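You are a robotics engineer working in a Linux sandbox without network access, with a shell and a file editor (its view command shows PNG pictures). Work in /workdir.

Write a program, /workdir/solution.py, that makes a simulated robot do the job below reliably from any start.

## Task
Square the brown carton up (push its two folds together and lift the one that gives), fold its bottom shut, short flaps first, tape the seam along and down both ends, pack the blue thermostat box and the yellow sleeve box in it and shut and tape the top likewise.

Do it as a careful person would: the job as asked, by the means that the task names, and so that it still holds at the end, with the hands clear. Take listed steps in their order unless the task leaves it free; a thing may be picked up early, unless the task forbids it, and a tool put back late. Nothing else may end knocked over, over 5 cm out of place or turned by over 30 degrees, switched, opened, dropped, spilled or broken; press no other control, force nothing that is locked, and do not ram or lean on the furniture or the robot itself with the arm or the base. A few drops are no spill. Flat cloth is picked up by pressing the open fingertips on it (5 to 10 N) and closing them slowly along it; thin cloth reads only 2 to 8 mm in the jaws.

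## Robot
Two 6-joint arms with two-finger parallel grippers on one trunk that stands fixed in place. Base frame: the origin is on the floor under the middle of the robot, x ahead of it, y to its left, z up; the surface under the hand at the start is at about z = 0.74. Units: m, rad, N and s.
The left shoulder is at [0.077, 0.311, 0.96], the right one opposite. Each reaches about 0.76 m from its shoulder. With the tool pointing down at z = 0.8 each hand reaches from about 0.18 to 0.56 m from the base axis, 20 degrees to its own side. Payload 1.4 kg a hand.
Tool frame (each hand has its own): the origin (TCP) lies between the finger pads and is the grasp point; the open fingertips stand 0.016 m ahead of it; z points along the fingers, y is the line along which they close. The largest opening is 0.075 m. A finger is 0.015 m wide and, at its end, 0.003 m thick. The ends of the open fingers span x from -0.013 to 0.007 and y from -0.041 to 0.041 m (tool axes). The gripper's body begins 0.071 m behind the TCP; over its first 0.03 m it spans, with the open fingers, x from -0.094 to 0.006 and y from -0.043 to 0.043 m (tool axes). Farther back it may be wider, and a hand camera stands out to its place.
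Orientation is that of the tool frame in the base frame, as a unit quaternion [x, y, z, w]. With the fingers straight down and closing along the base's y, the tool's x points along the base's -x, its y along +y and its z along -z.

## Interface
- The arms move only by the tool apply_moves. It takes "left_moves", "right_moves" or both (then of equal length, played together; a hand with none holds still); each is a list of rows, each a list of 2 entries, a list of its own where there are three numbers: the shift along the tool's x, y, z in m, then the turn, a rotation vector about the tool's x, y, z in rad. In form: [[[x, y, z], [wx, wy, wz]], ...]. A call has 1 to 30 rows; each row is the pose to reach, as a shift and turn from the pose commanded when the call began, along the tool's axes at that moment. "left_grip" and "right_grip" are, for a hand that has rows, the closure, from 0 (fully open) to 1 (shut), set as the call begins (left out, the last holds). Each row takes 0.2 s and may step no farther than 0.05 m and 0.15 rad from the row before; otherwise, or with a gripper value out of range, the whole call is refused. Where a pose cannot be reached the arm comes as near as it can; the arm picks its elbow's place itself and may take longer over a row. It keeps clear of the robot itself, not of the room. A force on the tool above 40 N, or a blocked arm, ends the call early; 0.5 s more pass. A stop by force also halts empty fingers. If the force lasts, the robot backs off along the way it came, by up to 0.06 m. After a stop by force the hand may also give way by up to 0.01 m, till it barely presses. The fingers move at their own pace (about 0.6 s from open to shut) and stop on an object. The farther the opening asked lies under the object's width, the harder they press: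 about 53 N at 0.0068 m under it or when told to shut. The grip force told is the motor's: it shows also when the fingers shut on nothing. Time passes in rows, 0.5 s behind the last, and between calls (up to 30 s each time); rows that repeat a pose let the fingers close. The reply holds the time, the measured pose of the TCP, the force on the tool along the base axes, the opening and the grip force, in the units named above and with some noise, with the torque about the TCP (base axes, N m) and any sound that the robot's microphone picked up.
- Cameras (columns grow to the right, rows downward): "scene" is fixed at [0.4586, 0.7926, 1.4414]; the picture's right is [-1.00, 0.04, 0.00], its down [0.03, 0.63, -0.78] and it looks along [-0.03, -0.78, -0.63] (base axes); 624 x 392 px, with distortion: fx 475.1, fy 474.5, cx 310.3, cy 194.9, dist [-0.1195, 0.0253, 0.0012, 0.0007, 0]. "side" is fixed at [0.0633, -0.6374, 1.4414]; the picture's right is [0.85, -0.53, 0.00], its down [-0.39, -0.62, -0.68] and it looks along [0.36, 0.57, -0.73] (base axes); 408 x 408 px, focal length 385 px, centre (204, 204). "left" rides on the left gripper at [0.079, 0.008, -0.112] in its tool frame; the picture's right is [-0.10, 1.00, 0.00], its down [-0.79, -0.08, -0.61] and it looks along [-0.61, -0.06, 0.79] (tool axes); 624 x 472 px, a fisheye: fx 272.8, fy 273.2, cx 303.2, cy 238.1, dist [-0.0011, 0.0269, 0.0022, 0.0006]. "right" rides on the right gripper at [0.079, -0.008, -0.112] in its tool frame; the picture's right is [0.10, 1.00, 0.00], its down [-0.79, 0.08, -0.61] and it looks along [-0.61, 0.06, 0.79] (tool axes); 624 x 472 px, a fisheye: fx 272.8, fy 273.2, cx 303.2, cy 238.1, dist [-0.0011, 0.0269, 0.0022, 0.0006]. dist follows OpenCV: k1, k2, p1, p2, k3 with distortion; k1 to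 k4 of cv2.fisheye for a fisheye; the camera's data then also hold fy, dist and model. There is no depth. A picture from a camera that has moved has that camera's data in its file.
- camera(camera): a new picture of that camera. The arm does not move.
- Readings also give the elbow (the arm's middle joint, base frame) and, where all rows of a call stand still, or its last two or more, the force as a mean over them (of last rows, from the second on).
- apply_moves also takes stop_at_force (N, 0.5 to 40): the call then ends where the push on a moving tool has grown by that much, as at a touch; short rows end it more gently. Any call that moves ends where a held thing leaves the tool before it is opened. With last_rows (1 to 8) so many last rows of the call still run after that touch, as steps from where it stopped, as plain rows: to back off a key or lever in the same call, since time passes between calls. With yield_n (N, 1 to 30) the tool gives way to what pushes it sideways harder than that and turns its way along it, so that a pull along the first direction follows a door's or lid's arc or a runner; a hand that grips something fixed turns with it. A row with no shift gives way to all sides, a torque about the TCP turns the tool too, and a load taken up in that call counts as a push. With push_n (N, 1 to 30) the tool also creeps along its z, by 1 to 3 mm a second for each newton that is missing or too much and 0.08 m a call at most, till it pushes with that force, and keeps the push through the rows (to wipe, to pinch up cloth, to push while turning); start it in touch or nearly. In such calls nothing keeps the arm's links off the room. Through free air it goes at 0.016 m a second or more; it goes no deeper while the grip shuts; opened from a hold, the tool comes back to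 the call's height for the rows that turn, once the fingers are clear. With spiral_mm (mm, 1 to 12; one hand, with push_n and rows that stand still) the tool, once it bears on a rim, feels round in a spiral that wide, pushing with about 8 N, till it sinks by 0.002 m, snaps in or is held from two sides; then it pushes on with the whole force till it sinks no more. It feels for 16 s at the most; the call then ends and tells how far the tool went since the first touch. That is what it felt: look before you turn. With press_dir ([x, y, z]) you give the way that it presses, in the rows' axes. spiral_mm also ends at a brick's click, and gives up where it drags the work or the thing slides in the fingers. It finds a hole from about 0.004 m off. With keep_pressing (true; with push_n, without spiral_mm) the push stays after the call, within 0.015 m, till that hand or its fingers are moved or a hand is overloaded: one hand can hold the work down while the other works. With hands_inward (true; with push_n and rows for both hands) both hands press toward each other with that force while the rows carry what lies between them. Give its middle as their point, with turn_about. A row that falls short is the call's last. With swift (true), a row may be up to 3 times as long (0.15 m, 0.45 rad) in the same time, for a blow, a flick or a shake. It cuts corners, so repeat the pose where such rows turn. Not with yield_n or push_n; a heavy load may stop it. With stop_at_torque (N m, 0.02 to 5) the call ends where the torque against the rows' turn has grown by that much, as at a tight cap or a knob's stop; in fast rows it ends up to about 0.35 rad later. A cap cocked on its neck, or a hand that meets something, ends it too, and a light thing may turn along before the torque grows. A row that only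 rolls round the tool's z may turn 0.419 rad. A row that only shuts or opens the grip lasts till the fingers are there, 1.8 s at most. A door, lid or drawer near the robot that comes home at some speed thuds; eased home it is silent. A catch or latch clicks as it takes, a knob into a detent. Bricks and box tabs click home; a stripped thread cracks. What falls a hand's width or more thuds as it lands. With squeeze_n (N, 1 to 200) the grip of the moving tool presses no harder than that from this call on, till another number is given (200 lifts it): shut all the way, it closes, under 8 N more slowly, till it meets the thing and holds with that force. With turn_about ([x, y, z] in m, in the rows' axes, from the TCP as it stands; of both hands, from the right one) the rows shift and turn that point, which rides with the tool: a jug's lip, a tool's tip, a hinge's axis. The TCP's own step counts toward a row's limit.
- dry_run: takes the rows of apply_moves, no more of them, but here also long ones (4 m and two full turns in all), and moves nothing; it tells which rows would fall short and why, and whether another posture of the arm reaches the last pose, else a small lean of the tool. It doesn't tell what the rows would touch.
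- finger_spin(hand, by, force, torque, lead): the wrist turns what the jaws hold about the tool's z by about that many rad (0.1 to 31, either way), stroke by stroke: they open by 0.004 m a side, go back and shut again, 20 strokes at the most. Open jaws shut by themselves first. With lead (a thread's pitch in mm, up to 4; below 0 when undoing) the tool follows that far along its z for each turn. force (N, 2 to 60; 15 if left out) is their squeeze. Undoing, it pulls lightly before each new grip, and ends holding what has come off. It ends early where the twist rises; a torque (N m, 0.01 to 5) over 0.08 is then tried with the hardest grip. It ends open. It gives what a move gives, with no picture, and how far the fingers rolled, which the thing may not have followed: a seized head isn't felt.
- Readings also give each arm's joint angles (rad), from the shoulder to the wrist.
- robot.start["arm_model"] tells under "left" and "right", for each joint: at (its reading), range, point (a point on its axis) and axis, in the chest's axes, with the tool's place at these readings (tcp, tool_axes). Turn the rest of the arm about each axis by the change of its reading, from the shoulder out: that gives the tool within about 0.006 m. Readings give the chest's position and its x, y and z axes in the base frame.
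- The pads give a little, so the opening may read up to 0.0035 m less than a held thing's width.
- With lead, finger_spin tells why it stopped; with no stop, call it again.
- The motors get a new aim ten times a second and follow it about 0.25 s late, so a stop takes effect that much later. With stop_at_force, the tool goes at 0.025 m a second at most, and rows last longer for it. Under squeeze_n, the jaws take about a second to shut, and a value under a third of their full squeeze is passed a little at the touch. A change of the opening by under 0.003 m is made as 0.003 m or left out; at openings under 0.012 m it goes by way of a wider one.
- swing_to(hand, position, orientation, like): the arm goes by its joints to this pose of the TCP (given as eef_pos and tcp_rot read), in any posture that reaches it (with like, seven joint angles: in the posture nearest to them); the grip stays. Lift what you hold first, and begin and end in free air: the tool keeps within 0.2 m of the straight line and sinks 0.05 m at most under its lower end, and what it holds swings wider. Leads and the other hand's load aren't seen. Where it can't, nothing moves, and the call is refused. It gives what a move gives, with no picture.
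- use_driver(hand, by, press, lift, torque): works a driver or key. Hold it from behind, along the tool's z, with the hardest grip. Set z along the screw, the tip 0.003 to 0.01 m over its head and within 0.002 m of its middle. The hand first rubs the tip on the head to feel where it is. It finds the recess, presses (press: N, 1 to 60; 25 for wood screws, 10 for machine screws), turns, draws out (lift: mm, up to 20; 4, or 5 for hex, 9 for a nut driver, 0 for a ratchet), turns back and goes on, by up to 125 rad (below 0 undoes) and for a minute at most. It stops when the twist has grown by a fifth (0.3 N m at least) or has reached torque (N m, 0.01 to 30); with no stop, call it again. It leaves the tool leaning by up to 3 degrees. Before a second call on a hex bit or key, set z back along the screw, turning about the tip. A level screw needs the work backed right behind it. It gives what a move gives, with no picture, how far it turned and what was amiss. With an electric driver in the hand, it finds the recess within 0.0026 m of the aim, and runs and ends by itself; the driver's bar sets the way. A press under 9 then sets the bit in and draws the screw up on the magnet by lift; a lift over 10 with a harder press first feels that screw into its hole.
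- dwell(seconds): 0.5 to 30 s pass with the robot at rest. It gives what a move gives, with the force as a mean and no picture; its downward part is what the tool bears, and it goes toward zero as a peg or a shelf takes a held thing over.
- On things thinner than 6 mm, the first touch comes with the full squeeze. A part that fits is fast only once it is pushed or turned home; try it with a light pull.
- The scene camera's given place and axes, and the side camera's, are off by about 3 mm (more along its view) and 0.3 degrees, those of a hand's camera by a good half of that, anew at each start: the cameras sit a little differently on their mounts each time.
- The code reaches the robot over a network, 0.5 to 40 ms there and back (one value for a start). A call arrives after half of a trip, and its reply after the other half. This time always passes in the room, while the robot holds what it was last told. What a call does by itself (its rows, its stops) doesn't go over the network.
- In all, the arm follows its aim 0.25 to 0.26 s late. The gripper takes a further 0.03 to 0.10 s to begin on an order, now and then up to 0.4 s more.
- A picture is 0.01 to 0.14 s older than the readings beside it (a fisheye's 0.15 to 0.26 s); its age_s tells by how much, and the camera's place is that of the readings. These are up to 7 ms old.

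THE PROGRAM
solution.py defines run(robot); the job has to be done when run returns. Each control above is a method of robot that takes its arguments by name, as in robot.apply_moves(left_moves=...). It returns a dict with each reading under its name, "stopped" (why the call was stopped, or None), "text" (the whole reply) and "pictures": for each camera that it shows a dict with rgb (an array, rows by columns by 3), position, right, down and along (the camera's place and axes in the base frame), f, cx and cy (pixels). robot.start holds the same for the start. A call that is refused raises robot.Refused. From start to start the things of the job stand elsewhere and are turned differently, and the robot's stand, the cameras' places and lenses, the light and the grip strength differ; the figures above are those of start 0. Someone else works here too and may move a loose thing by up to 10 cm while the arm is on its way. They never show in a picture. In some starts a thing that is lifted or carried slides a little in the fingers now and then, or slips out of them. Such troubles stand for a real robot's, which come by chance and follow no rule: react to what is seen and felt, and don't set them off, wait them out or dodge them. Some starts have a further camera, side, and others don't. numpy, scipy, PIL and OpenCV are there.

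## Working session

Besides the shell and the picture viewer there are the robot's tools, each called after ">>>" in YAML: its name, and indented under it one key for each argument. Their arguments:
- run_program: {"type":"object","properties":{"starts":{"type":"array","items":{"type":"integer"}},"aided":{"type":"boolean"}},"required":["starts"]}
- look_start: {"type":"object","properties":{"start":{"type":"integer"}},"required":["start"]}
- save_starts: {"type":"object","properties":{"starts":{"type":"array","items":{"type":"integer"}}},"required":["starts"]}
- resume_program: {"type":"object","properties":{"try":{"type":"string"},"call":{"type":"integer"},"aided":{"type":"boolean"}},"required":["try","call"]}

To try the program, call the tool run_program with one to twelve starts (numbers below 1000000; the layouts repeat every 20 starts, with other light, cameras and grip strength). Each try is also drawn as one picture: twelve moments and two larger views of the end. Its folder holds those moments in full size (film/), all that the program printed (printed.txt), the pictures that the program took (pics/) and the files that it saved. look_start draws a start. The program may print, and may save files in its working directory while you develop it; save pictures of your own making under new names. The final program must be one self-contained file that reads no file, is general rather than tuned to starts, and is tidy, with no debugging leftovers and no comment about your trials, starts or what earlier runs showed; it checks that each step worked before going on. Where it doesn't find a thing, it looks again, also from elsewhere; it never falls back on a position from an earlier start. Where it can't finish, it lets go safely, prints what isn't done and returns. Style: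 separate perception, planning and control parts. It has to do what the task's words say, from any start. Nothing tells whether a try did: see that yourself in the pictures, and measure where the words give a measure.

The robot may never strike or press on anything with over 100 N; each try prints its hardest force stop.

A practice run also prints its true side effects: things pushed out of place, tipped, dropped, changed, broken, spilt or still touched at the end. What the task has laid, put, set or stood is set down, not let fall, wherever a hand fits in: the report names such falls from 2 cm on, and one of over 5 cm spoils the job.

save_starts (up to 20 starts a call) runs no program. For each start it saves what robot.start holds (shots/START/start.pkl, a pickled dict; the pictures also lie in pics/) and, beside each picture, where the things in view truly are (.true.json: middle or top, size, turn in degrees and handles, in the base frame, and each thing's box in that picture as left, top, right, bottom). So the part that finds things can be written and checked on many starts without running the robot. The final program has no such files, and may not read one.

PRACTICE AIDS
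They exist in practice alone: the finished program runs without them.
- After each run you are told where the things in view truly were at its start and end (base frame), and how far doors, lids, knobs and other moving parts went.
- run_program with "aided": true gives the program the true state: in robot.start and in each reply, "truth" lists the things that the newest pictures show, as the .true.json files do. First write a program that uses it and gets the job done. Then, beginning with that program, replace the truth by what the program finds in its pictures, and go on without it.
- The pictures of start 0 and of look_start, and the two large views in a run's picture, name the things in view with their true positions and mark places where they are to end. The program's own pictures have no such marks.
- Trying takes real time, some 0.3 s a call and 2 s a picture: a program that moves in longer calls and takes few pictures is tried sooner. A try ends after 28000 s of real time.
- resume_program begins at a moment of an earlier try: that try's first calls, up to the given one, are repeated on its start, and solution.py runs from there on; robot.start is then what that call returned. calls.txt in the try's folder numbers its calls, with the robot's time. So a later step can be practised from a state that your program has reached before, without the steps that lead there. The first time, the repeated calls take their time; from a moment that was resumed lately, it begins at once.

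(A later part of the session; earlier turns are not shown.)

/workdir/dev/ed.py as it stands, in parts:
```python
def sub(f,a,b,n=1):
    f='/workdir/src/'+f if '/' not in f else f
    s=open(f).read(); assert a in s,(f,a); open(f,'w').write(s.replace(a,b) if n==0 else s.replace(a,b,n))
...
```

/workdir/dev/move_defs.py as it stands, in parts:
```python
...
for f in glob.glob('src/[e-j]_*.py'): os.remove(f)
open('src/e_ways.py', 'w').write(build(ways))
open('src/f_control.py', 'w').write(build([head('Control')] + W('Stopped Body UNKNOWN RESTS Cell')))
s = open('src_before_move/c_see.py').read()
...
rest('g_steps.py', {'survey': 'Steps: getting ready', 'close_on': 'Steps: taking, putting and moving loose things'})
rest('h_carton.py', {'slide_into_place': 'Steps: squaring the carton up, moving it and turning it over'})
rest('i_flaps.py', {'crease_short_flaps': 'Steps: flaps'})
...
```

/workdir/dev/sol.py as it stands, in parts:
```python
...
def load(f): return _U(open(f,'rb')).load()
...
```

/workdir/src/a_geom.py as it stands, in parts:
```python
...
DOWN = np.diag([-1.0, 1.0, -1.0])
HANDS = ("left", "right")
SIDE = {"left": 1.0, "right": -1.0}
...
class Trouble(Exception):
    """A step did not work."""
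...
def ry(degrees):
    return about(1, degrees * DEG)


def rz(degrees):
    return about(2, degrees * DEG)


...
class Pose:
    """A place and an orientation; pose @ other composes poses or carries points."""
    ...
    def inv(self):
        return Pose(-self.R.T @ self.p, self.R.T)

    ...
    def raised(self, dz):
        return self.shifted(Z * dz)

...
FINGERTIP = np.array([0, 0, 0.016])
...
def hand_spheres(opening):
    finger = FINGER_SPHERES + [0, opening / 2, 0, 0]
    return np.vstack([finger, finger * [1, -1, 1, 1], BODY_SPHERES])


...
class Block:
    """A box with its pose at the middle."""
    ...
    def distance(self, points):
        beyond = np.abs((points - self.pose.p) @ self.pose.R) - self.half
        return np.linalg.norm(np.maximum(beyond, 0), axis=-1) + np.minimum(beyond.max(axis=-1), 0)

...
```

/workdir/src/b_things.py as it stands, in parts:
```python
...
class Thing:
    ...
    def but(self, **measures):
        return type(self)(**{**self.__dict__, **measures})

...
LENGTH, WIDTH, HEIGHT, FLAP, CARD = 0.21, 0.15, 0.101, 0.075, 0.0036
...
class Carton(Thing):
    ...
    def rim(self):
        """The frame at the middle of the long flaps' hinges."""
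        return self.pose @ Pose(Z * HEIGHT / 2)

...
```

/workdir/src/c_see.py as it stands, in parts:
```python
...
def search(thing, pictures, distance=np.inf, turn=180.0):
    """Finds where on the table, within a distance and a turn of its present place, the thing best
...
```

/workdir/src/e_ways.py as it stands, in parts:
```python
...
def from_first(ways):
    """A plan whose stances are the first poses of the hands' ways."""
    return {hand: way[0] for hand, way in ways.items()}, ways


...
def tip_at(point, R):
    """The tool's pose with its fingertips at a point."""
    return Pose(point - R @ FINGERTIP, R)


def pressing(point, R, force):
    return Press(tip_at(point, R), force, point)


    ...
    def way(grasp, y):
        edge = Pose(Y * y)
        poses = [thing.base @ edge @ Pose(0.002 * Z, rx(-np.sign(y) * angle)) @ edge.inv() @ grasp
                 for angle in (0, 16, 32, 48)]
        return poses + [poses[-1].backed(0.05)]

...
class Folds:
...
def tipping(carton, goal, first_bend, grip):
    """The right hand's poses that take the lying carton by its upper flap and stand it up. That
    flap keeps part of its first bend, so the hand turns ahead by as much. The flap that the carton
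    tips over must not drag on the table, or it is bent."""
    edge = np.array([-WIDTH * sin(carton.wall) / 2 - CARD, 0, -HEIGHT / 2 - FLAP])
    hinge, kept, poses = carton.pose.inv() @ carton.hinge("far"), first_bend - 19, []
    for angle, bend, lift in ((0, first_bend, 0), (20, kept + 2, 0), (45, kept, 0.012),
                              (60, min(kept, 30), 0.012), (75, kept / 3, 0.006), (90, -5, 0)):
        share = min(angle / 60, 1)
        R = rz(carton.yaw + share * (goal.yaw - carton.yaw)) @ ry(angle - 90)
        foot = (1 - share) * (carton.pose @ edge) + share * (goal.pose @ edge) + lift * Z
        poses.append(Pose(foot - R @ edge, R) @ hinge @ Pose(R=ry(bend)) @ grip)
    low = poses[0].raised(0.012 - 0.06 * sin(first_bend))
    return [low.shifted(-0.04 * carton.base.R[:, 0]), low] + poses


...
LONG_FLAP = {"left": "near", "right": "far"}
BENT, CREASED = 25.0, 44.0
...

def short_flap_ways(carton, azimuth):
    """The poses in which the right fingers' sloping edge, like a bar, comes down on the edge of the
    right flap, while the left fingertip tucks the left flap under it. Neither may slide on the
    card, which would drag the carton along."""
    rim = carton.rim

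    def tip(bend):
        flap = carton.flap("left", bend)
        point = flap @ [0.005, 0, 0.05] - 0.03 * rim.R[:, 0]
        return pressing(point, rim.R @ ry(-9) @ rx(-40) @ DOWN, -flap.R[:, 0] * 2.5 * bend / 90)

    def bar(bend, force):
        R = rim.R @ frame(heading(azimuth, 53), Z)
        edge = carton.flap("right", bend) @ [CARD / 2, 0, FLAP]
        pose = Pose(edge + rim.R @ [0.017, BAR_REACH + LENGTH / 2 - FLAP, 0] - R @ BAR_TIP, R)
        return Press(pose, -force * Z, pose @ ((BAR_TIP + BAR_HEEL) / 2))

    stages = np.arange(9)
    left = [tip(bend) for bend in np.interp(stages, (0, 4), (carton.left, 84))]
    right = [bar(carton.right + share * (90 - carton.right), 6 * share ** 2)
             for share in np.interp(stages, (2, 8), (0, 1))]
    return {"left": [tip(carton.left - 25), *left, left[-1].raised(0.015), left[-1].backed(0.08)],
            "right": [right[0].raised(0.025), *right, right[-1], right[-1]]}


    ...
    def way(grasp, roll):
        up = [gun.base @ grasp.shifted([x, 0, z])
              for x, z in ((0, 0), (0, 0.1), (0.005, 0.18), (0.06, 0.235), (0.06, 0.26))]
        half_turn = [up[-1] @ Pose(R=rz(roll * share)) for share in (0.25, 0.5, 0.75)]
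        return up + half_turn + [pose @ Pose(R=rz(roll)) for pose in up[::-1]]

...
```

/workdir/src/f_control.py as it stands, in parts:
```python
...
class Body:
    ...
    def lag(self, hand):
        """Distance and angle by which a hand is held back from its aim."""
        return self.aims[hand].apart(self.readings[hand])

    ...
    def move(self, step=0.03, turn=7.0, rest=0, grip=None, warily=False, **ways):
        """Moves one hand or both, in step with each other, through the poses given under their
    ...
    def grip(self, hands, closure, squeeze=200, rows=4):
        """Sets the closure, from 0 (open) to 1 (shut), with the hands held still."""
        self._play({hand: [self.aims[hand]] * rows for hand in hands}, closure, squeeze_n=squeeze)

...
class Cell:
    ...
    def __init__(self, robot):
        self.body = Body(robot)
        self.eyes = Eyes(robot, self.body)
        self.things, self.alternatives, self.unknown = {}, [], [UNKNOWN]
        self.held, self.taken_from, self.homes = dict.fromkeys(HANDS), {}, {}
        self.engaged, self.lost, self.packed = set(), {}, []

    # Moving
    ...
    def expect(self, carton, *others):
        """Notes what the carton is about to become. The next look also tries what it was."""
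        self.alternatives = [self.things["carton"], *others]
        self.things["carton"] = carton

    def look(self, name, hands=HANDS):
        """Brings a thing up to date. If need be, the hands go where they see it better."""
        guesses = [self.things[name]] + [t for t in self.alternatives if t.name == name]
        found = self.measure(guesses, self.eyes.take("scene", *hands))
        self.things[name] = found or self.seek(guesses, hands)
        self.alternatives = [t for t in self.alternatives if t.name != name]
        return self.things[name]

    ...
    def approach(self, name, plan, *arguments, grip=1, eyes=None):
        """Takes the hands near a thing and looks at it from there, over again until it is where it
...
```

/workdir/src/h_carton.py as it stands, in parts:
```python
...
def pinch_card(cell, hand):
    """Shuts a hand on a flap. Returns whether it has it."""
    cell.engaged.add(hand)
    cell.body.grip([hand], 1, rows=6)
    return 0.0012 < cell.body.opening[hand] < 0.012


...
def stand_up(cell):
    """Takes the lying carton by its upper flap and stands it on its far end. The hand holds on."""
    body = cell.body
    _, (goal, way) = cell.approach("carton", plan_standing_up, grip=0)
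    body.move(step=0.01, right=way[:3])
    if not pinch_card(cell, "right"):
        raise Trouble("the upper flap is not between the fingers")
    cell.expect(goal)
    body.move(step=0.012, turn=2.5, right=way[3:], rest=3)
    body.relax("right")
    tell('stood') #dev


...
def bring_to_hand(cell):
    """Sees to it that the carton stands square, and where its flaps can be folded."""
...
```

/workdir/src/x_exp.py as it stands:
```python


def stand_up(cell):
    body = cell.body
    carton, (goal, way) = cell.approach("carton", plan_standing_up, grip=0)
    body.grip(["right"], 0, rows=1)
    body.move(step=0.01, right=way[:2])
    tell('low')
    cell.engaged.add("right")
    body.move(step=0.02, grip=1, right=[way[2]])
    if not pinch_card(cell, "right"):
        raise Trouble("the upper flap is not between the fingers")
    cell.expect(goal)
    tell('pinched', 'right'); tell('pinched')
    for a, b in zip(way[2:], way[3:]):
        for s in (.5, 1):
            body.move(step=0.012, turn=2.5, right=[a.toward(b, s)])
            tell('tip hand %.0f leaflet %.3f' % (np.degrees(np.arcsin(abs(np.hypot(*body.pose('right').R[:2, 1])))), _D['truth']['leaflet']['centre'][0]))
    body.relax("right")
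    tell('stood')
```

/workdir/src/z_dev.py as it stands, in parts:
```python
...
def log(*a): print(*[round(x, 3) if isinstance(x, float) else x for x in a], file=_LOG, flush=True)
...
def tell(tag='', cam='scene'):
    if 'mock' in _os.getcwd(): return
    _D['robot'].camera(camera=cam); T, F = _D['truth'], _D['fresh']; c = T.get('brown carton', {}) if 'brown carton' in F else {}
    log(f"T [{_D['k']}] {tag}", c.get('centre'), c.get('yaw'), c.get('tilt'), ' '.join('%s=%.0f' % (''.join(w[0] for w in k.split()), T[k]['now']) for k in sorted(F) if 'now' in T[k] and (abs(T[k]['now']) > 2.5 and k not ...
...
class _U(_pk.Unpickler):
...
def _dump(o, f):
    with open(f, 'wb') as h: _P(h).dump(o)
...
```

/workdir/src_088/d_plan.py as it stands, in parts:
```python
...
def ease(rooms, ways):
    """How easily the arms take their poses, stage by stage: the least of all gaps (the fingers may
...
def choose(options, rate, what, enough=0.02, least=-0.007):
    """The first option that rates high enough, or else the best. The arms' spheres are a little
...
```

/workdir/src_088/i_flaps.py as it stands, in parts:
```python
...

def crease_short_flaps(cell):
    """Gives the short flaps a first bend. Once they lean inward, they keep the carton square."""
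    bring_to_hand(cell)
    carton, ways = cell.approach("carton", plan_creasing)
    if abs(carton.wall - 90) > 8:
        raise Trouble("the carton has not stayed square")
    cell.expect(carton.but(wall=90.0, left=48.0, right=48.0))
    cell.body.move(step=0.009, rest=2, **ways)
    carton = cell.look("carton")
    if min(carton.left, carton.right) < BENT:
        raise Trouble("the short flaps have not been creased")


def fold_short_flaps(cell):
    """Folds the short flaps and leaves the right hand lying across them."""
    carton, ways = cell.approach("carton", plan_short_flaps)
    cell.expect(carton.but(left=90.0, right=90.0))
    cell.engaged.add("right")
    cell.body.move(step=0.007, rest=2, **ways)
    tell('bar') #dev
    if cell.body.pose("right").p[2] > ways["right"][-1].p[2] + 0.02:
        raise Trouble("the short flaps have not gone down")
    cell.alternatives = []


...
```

```bash
cd /workdir && python - <<'E'
exec(open('dev/ed.py').read())
sub('e_ways.py','''(75, kept / 3, 0.006), (90, -5, 0)):''','''(75, kept / 3, 0.007), (90, -3, 0.003)):''')
sub('h_carton.py','''    body.move(step=0.01, right=way[:3])
    if not pinch_card(cell, "right"):
        raise Trouble("the upper flap''','''    body.grip(["right"], 0, rows=1)
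    body.move(step=0.01, right=way[:2])
    cell.engaged.add("right")
    body.move(step=0.02, grip=1, right=way[2:3])
    if not pinch_card(cell, "right"):
        raise Trouble("the upper flap''')
E
rm src/x_exp.py
cd /tmp/mock && cat > t.py <<'E'
import glob,os,sys,re
exec(''.join(open(f).read() for f in sorted(glob.glob('/workdir/src/[a-z]_*.py'))))
for d in sorted(glob.glob('/workdir/runs/102*')+glob.glob('/workdir/runs/094*')):
    L=open(d+'/log.txt').read(); o=d[-13:]
    for st,(n,f) in ((7,('front bottom flap','back bottom flap')),(12,('back top flap','front top flap'))):
        seg=L.split('== step %d '%st)[1]
        k=re.search(r'fit(\d+) carton',seg)[1]
        F=_U(open('%s/fit%s.pkl'%(d,k),'rb')).load(); c=F['thing']; T=F['truth']
        o+=' | near %5.1f (%4.1f) far %5.1f (%4.1f)'%(c.near,T.get(n,{}).get('now',99),c.far,T.get(f,{}).get('now',99))
    print(o)
E
python t.py; sed -n 200,300p /workdir/src/b_things.py
```

```text
094_start2012 | near   1.2 ( 0.6) far   4.5 ( 2.0) | near   3.6 ( 1.3) far   2.9 (-0.1)
094_start2013 | near   1.6 ( 0.6) far  -1.2 ( 1.1) | near   1.7 ( 1.2) far  -2.1 (-0.4)
094_start2014 | near   1.1 ( 0.5) far   0.6 ( 1.3) | near   2.0 ( 1.3) far  -2.5 (-0.1)
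094_start2015 | near   1.9 ( 0.5) far  -1.5 ( 1.3) | near   1.9 ( 1.3) far  -2.1 (-0.5)
094_start2016 | near   1.3 ( 0.7) far   2.3 ( 1.0) | near   3.4 ( 1.3) far   2.4 (-0.1)
094_start2017 | near   1.3 ( 0.6) far  -0.8 ( 1.1) | near   2.1 ( 1.2) far  -3.5 (-0.6)
094_start2018 | near   0.1 ( 0.6) far   1.5 ( 0.0) | near   2.8 ( 1.3) far   2.0 (-0.4)
094_start2019 | near   1.5 ( 0.3) far   1.5 ( 1.2) | near   3.1 ( 1.2) far  -3.0 (-1.1)
094_start2024 | near   0.5 ( 0.6) far   2.0 ( 0.9) | near   1.6 ( 1.3) far  -3.0 (-1.3)
094_start2027 | near   0.3 ( 0.7) far   0.2 ( 1.3) | near   4.6 ( 1.2) far  -1.9 (-0.4)
094_start2032 | near   1.5 ( 0.6) far   2.2 ( 2.1) | near   3.0 ( 1.3) far  -2.8 (-0.5)
094_start2037 | near   1.4 ( 0.7) far   3.0 ( 0.9) | near   3.7 ( 1.1) far  -2.6 (-0.7)
102_start3023 | near   1.5 ( 0.2) far   0.5 ( 1.3) | near   3.4 ( 1.3) far  -2.5 (-0.7)
102_start3024 | near   0.6 ( 0.3) far  -0.1 ( 0.5) | near   2.1 ( 1.3) far  -2.6 (-1.0)
102_start3025 | near  -0.5 ( 0.3) far   2.5 ( 0.9) | near   3.9 ( 1.3) far   1.3 (-0.5)
102_start3026 | near   1.6 ( 0.1) far   1.3 ( 1.3) | near   3.9 ( 1.3) far  -3.8 (-1.3)
102_start3027 | near   0.5 ( 0.1) far   1.7 ( 1.2) | near   3.4 ( 1.2) far  -3.5 (-0.2)
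102_start3028 | near   0.8 ( 0.4) far   0.7 ( 1.2) | near   1.7 ( 1.3) far  -1.8 (-0.4)
102_start3029 | near   2.5 ( 0.6) far   1.1 ( 1.3) | near   3.3 ( 1.3) far  -2.3 (-0.7)
102_start3030 | near   1.0 ( 0.6) far   1.0 ( 1.2) | near   4.0 ( 1.2) far  -2.3 (-0.6)
102_start3031 | near   0.8 ( 0.3) far   1.4 ( 1.5) | near   2.6 ( 1.3) far  -2.7 (-0.9)
102_start3032 | near  -0.0 ( 0.4) far   4.8 ( 2.0) | near   2.4 ( 1.2) far   2.6 (-0.6)
102_start3033 | near   0.1 ( 0.3) far   1.5 ( 1.1) | near   2.2 ( 1.3) far  -1.5 (-0.1)
102_start3034 | near   0.0 ( 0.2) far   1.1 ( 1.2) | near   2.4 ( 1.3) far  -2.4 (-0.4)
    """

    lying, wall, under, sway = False, 90.0, 0.0, 0.0
    near = left = far = right = 0.0
    name, colour = "carton", "card"

    @property
    def upright(self):
        return self.under > 45 and not self.lying

    @property
    def shut(self):
        return min(self.near, self.far) > 80

    @property
    def doubts(self):
        loose = {name: 8 for name in FLAPS if getattr(self, name) < 90}
        doubts = dict(Thing.doubts) if self.lying else {**Thing.doubts, **loose}
        if self.under < 45 and not self.lying:
            doubts["sway"] = 3
        if self.under < 45 and self.wall > 5 and loose:
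            doubts["wall"] = 11
        return doubts

    @property
    def pose(self):
        if self.lying:
            return self.base @ Pose(Z * (CARD + WIDTH * sin(self.wall) / 2), ry(-90))
        below = FLAP if self.under < 45 else CARD / 2
        return self.base @ Pose(Z * below, ry(self.sway)) @ Pose(Z * HEIGHT / 2)

    @property
    def rim(self):
        """The frame at the middle of the long flaps' hinges."""
        return self.pose @ Pose(Z * HEIGHT / 2)

    def walls(self):
        """For each wall its length and its frame: x outward, y along it."""
        h, s = WIDTH * sin(self.wall) / 2, WIDTH * cos(self.wall) / 2
        walls = {"near": (LENGTH, (-h, s), 180), "far": (LENGTH, (h, -s), 0),
                 "left": (WIDTH, (0, LENGTH / 2), self.wall),
                 "right": (WIDTH, (0, -LENGTH / 2), self.wall + 180)}
        pose = self.pose
        return {name: (length, pose @ Pose([*at, 0], rz(turn)) @ Pose(X * CARD / 2))
                for name, (length, at, turn) in walls.items()}

    def hinge(self, name):
        """The frame on a flap's hinge: x outward, z along the unbent flap."""
        length, wall = self.walls()[name]
        return wall @ Pose(Z * (HEIGHT / 2 - CARD * (length == WIDTH)))

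    def flap(self, name, bend):
        """The same frame, turned with the flap."""
        return self.hinge(name) @ Pose(R=ry(-bend))

    def sheared(self, wall, fixed):
        """A copy with another wall angle, in which the named wall has stayed in its place."""
        other = self.but(wall=wall)
        shift = self.walls()[fixed][1].p - other.walls()[fixed][1].p
        return other.but(x=self.x + shift[0], y=self.y + shift[1])

    def sprung(self):
        """A copy in which folded flaps have sprung back."""
        return self.but(**{name: min(getattr(self, name), 48.0) for name in FLAPS})

    def blocks(self):
        blocks = []
        for name, (length, wall) in self.walls().items():
            half = HEIGHT / 2 - CARD * (length == WIDTH)
            blocks.append(Block(wall, [CARD, length, 2 * half]))
            for end, bend in ((np.eye(3), getattr(self, name)), (rx(180), self.under)):
                hinge = wall @ Pose(end[:, 2] * half, end @ ry(-bend))
                reach = FLAP + CARD / 2 * (bend >= 90)
                blocks.append(Block(hinge @ Pose(Z * reach / 2), [CARD, length - 0.005, reach]))
        return blocks

    def hull(self):
        """One block round it."""
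        pose = self.pose
        corners = pose.inv() @ np.vstack([block.corners() for block in self.blocks()])
        low, high = corners.min(axis=0), corners.max(axis=0)
        return Block(pose @ Pose((low + high) / 2), high - low)


FLAT = Carton(lying=True, wall=2.0)
```

```bash
cd /workdir && python - <<'E'
exec(open('dev/ed.py').read())
sub('e_ways.py','''def short_flap_ways(carton, azimuth):''','''def spreading_ways(carton, lean, along):
    """Both hands' poses that bend the long flaps outward, the one against the other."""
    def way(hand):
        R = carton.rim.R @ rz(-90 * SIDE[hand]) @ ry(-lean) @ DOWN
        name = LONG_FLAP[hand]
        flap, spread = (carton.flap(name, bend) for bend in (max(getattr(carton, name), 0), -16))
        inside = tip_at(flap @ [-0.028, -along, 0.055], R)
        push = pressing(spread @ [-0.005, -along, 0.055], R, 3 * spread.R[:, 0])
        return [inside.raised(0.06), inside, push, push, push, inside, inside.raised(0.06)]

    return {hand: way(hand) for hand in HANDS}


def plan_spreading(cell, carton):
    rooms = cell.rooms("carton")
    options = (spreading_ways(carton, lean, along) for along in (0, 0.02) for lean in (15, 30, 45))
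    return from_first(choose(options, lambda o: ease(rooms, o), "spread the long flaps", 0.012))


def short_flap_ways(carton, azimuth):''')
s=open('src/i_flaps.py').read()
a=s.index('def crease_short_flaps'); b=s.index('def fold_short_flaps')
s=s[:a]+'''def spread_long_flaps(cell):
    carton, ways = cell.approach("carton", plan_spreading)
    cell.expect(carton.but(near=0.0, far=0.0))
    cell.body.move(step=0.008, rest=2, **ways)
    tell('spread') #dev


def crease_short_flaps(cell):
    """Gives the short flaps a first bend. Once they lean inward, they keep the carton square. If
    they jam, a long flap leans into their way, which may be too slight to be seen."""
    body = cell.body
    bring_to_hand(cell)
    if cell.flaps_jammed:
        spread_long_flaps(cell)
    carton, ways = cell.approach("carton", plan_creasing)
    if abs(carton.wall - 90) > 8:
        raise Trouble("the carton has not stayed square")
    cell.expect(carton.but(wall=90.0, left=48.0, right=48.0))
    cell.flaps_jammed = True
    body.move(step=0.009, rest=1, **{hand: way[:4] for hand, way in ways.items()})
    log('@@ crease lag', [round(body.lag(hand)[0], 4) for hand in HANDS]); tell('begun') #dev
    if sum(body.lag(hand)[0] for hand in HANDS) > 0.025:
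        raise Trouble("the short flaps do not give")
    body.move(step=0.009, rest=2, **{hand: way[4:] for hand, way in ways.items()})
    carton = cell.look("carton")
    if min(carton.left, carton.right) < BENT:
        raise Trouble("the short flaps have not been creased")
    cell.flaps_jammed = False


'''+s[b:]
open('src/i_flaps.py','w').write(s)
sub('f_control.py','''        self.engaged, self.lost, self.packed = set(), {}, []
''','''        self.engaged, self.lost, self.packed, self.flaps_jammed = set(), {}, [], False
''')
E
grep -n "packed" src/*.py; grep -n "def pack" -B2 -A40 src/g_steps.py src/j_tape.py | grep -v '^--' | cut -d- -f3- | head -70
```

```text
src/e_ways.py:581:    return 2 * CARD + len(cell.packed) * BOX_SIZE[2]
src/f_control.py:138:        self.engaged, self.lost, self.packed, self.flaps_jammed = set(), {}, [], False
src/j_tape.py:216:    cell.packed.append(cell.things.pop(name).name)
src/j_tape.py:221:        if name not in cell.packed:


src/j_tape.py:201:def pack_box(cell, name):
    box = cell.things[name]
    if box.z > 0:
        take_from_inside(cell, name)
    else:
        if box.on_side or not possible(plan_packing, cell, box, "left"):
            shift(cell, x=0.365, y=-0.1, yaw=5.0)
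            clear_the_table(cell)
        shift(cell, **PACKING_PLACE)
        middle = cell.things["carton"].rim.p
        cell.go_to_view("right", middle, middle + [0, -0.4, 0.22], near=0.38, far=0.5, steepness=20)
        take(cell, "left", name, plan_packing)
        lift(cell, "left", 0.035)
    if cell.held["left"]:
        lower_into_carton(cell)
    cell.packed.append(cell.things.pop(name).name)


src/j_tape.py:219:def pack(cell):
    for name in BOXES:
        if name not in cell.packed:
            pack_box(cell, name)
```

```bash
cd /tmp/mock && cat > t.py <<'E'
import glob,os,sys,re
exec(''.join(open(f).read() for f in sorted(glob.glob('/workdir/src/[a-z]_*.py'))))
for d,st in (('102_start3024',7),('102_start3024',12),('102_start3026',7),('102_start3026',12),('102_start3032',12)):
    cell,k,T=_U(open('/workdir/runs/%s/step%d.pkl'%(d,st),'rb')).load(); c=cell.things['carton']; rooms=cell.rooms('carton')
    print(d,st,[(l,a,round(ease(rooms,spreading_ways(c,l,a)),3)) for a in (0,.02) for l in (0,15,30,45)])
w=spreading_ways(c,30,.02)
for h in w: print(h,[c.rim.inv()@(p@FINGERTIP) for p in w[h][:3]], c.rim.R.T@w[h][0].R[:,2], c.rim.R.T@w[h][0].R[:,0])
# a cell for try 103_start4004, call 339
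cell,k,T=_U(open('/workdir/runs/105_start4004/step6.pkl','rb')).load()
ref,_,_=_U(open('/workdir/runs/102_start3024/step12.pkl','rb')).load()
cell.things=dict(ref.things); cell.packed=ref.packed; cell.things['carton']=ref.things['carton'].but(x=.355,y=-.007,yaw=20)
print(cell.things.keys())
os.makedirs('/workdir/runs/x_jam',exist_ok=True); _dump((cell,339,T),'/workdir/runs/x_jam/step12.pkl')
E
python t.py
```

```text
102_start3024 7 [(0, 0, -0.06), (15, 0, -0.024), (30, 0, -0.008), (45, 0, 0.009), (0, 0.02, -0.051), (15, 0.02, -0.012), (30, 0.02, 0.001), (45, 0.02, 0.005)]
102_start3024 12 [(0, 0, -0.063), (15, 0, -0.015), (30, 0, 0.007), (45, 0, 0.021), (0, 0.02, -0.063), (15, 0.02, 0.002), (30, 0.02, 0.007), (45, 0.02, 0.023)]
102_start3026 7 [(0, 0, -0.06), (15, 0, -0.031), (30, 0, 0.001), (45, 0, 0.014), (0, 0.02, -0.052), (15, 0.02, -0.012), (30, 0.02, 0.002), (45, 0.02, 0.012)]
102_start3026 12 [(0, 0, -0.061), (15, 0, -0.044), (30, 0, 0.006), (45, 0, 0.02), (0, 0.02, -0.065), (15, 0.02, -0.011), (30, 0.02, 0.007), (45, 0.02, 0.023)]
102_start3032 12 [(0, 0, -0.062), (15, 0, -0.01), (30, 0, 0.007), (45, 0, 0.021), (0, 0.02, -0.071), (15, 0.02, -0.003), (30, 0.02, 0.007), (45, 0.02, 0.029)]
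left [array([-0.047,  0.02 ,  0.114]), array([-0.047,  0.02 ,  0.054]), array([-0.087,  0.02 ,  0.054])] [ 0.    -0.5   -0.866] [-0.     0.866 -0.5  ]
right [array([ 0.049, -0.02 ,  0.115]), array([ 0.049, -0.02 ,  0.055]), array([ 0.087, -0.02 ,  0.054])] [ 0.     0.5   -0.866] [-0.    -0.866 -0.5  ]
dict_keys(['carton', 'leaflet', 'tape gun'])
```

```bash
cd /tmp/mock && cat > t2.py <<'E'
import glob,os,sys,re
exec(''.join(open(f).read() for f in sorted(glob.glob('/workdir/src/[a-z]_*.py'))))
for d,st in (('102_start3024',7),('102_start3024',12),('102_start3026',7),('102_start3026',12)):
    cell,k,T=_U(open('/workdir/runs/%s/step%d.pkl'%(d,st),'rb')).load(); c=cell.things['carton']; rooms=cell.rooms('carton'); S=hand_spheres(0); o=[]
    for l in (32,38,45):
        for a in (0,.02,.035):
            w=spreading_ways(c,l,a); B=Block(c.flap('left',0)@Pose(Z*FLAP/2),[CARD,WIDTH,FLAP])
            o.append((l,a,round(ease(rooms,w),3),round(min((B.distance(p@S[:,:3])-S[:,3]).min() for p in w['left']),3)))
    print(d,st,o)
E
python t2.py
```

```text
102_start3024 7 [(32, 0, -0.008, 0.052), (32, 0.02, 0.001, 0.054), (32, 0.035, 0.001, 0.041), (38, 0, 0.001, 0.045), (38, 0.02, 0.003, 0.047), (38, 0.035, 0.002, 0.036), (45, 0, 0.009, 0.039), (45, 0.02, 0.005, 0.039), (45, 0.035, 0.004, 0.03)]
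102_start3024 12 [(32, 0, 0.007, 0.051), (32, 0.02, 0.011, 0.058), (32, 0.035, 0.012, 0.044), (38, 0, 0.006, 0.043), (38, 0.02, 0.019, 0.05), (38, 0.035, 0.016, 0.04), (45, 0, 0.021, 0.038), (45, 0.02, 0.023, 0.042), (45, 0.035, 0.019, 0.032)]
102_start3026 7 [(32, 0, 0.001, 0.051), (32, 0.02, 0.004, 0.058), (32, 0.035, 0.004, 0.045), (38, 0, 0.001, 0.043), (38, 0.02, 0.007, 0.051), (38, 0.035, 0.005, 0.04), (45, 0, 0.014, 0.037), (45, 0.02, 0.012, 0.042), (45, 0.035, 0.008, 0.032)]
102_start3026 12 [(32, 0, 0.006, 0.05), (32, 0.02, 0.01, 0.057), (32, 0.035, 0.011, 0.044), (38, 0, 0.005, 0.043), (38, 0.02, 0.018, 0.05), (38, 0.035, 0.015, 0.039), (45, 0, 0.02, 0.038), (45, 0.02, 0.023, 0.041), (45, 0.035, 0.019, 0.032)]
```

```bash
cd /workdir && ls src dev runs | head -120 && wc -l src/*.py && cat dev/build.sh dev/final.sh
```

```text
dev:
build.sh
calfit.py
cam.py
camfits.pkl
cl
col.py
crop.sh
ctl.py
ed.py
ends
exp1.py
exp10.py
exp11.py
exp12.py
exp13.py
exp14.py
exp15.py
exp16.py
exp17.py
exp18.py
exp19.py
exp2.py
exp20.py
exp21.py
exp22.py
exp23.py
exp24.py
exp25.py
exp3.py
exp4.py
exp5.py
exp5b.py
exp6.py
exp7.py
exp8.py
exp9.py
expo.py
fake.py
final.sh
fl
giveup.py
gun.py
inject.py
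inject_drag.py
ins
kin.py
layouts.json
lf
lg
lg.sh
lib.py
lq
mk.sh
mock.py
mock2.py
mock3.py
mock_extra.py
mont.py
move_defs.py
old_t_cal.py
opt_tape.py
probe_open.py
probe_text.py
probe_truth.py
pv
py
rec.py
sheet
show.sh
sm
sol.py
sp
sq.py
su
t.py
tp

runs:
002_start6
003_start10
004_start19
005_start19
006_start19
007_start19
008_start19
009_start19
010_start19
011_start19
012_start19
013_start19
014_start19
015_start19
016_start19
017_start19
018_start19
019_start19
020_start19
021_start19
022_start19
023_start19
024_start19
025_start19
026_start19
027_start19
028_start19
029_start19
030_start19
031_start19
032_start19
033_start19
034_start19
035_start19
036_start19
037_start19
038_start19
039_start19
040_start19
041_start19
042_start19
   330 src/a_geom.py
   284 src/b_things.py
   420 src/c_see.py
   174 src/d_plan.py
   600 src/e_ways.py
   266 src/f_control.py
   208 src/g_steps.py
   236 src/h_carton.py
   106 src/i_flaps.py
   222 src/j_tape.py
   126 src/y_run.py
    88 src/z_dev.py
  3060 total
#!/bin/bash
# build.sh [last step or -] [step rundirs...]  -> development build (resumes at that step in whichever run matches)
cd /workdir; L=${1:--}; [ "$L" = - ] && L=None; S=$2; shift; shift
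( cat src/[a-z]_*.py; echo "LAST=$L"; if [ -n "$S" ]; then echo "RESUME=('$*'.split(),$S)"; for d in $*; do echo $d $(grep "== step $S " runs/$d/log.txt) >&2; done; else echo "RESUME=None"; fi ) > solution.py
#!/bin/bash
# final build: no harness, no #dev lines
cd /workdir; cat $(ls src/[a-y]_*.py | grep -v x_exp) | grep -v '#dev$' > solution.py; python3 -m py_compile solution.py; grep -nE '\b(log|tell|log_fit|tell_gun|_D)\(' solution.py | grep -v np.log; wc -l solution.py
```

```bash
cd /workdir && cat src/i_flaps.py
```

```text
# ---------------------------------------------------------------------------------------------
# Steps: flaps
# ---------------------------------------------------------------------------------------------

def spread_long_flaps(cell):
    carton, ways = cell.approach("carton", plan_spreading)
    cell.expect(carton.but(near=0.0, far=0.0))
    cell.body.move(step=0.008, rest=2, **ways)
    tell('spread') #dev


def crease_short_flaps(cell):
    """Gives the short flaps a first bend. Once they lean inward, they keep the carton square. If
    they jam, a long flap leans into their way, which may be too slight to be seen."""
    body = cell.body
    bring_to_hand(cell)
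    if cell.flaps_jammed:
        spread_long_flaps(cell)
    carton, ways = cell.approach("carton", plan_creasing)
    if abs(carton.wall - 90) > 8:
        raise Trouble("the carton has not stayed square")
    cell.expect(carton.but(wall=90.0, left=48.0, right=48.0))
    cell.flaps_jammed = True
    body.move(step=0.009, rest=1, **{hand: way[:4] for hand, way in ways.items()})
    log('@@ crease lag', [round(body.lag(hand)[0], 4) for hand in HANDS]); tell('begun') #dev
    if sum(body.lag(hand)[0] for hand in HANDS) > 0.025:
        raise Trouble("the short flaps do not give")
    body.move(step=0.009, rest=2, **{hand: way[4:] for hand, way in ways.items()})
    carton = cell.look("carton")
    if min(carton.left, carton.right) < BENT:
        raise Trouble("the short flaps have not been creased")
    cell.flaps_jammed = False


def fold_short_flaps(cell):
    """Folds the short flaps and leaves the right hand lying across them."""
    carton, ways = cell.approach("carton", plan_short_flaps)
    cell.expect(carton.but(left=90.0, right=90.0))
    cell.engaged.add("right")
    cell.body.move(step=0.007, rest=2, **ways)
    tell('bar') #dev
    if cell.body.pose("right").p[2] > ways["right"][-1].p[2] + 0.02:
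        raise Trouble("the short flaps have not gone down")
    cell.alternatives = []


def take_long_flap(cell, hand):
    """Grips the hand's long flap. Returns the poses that crease it, and the hand's pitch."""
    _, (way, pitch) = cell.approach("carton", plan_long_flap, hand, grip=0)
    cell.body.move(step=0.01, **{hand: way[:2]})
    if not pinch_card(cell, hand):
        raise Trouble(f"the {LONG_FLAP[hand]} flap is not between the fingers")
    return way[2:], pitch


def bend_flap(cell, hand, way, rest=2, lag=8):
    """Rolls a hand with its flap. A flap that jams holds it back and pries the fingers apart."""
    cell.body.move(step=0.01, turn=5, rest=rest, **{hand: way})
    if not 0.0012 < cell.body.opening[hand] < 0.008 or cell.body.lag(hand)[1] > lag:
        raise Trouble(f"the {LONG_FLAP[hand]} flap has jammed or slipped out of the fingers")


def crease_long_flap(cell, hand, way):
    cell.expect(cell.things["carton"].but(**{LONG_FLAP[hand]: CREASED}))
    bend_flap(cell, hand, way[:-2], rest=4, lag=18)
    tell('down') #dev
    bend_flap(cell, hand, way[-2:], rest=0)
    cell.alternatives = []


def carry(cell, place, pitch):
    """Slides the carton to a place by its near flap, which the left hand holds."""
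    carton = cell.things["carton"]
    start, end = (flap_grip(c, "left", CREASED, pitch) for c in (carton, carton.at(place)))
    cell.expect(carton.at(place))
    cell.body.move(step=0.012, turn=3, rest=3, left=[start.raised(0.004), end.raised(0.004), end])


def fold_flaps(cell):
    """Folds the short flaps, creases the long ones over them, and brings the carton to where its
    seam can be taped."""
    body = cell.body
    bring_to_hand(cell)
    if cell.things["carton"].near < BENT:
        fold_short_flaps(cell)
    way, pitch = take_long_flap(cell, "left")
    bend_flap(cell, "left", way[:2])
    if "right" in cell.engaged:
        bar = body.pose("right")
        body.move(step=0.015, right=[bar.raised(0.02), bar.backed(0.12).raised(0.02)])
        cell.engaged.discard("right")
    crease_long_flap(cell, "left", way[2:])
    crease_long_flap(cell, "right", take_long_flap(cell, "right")[0])
    release_card(cell, "right")
    tell('far up') #dev
    cell.rest("right")
    carry(cell, taping_place(cell, pitch), pitch)
    release_card(cell, "left")
    tell('carried') #dev
    rim = cell.things["carton"].rim
    cell.go_to_view("right", rim.p, rim @ [-0.03, -0.27, 0.13])
    carton = cell.look("carton")
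    if min(carton.near, carton.far) < BENT:
        raise Trouble("the long flaps have not been creased")
```

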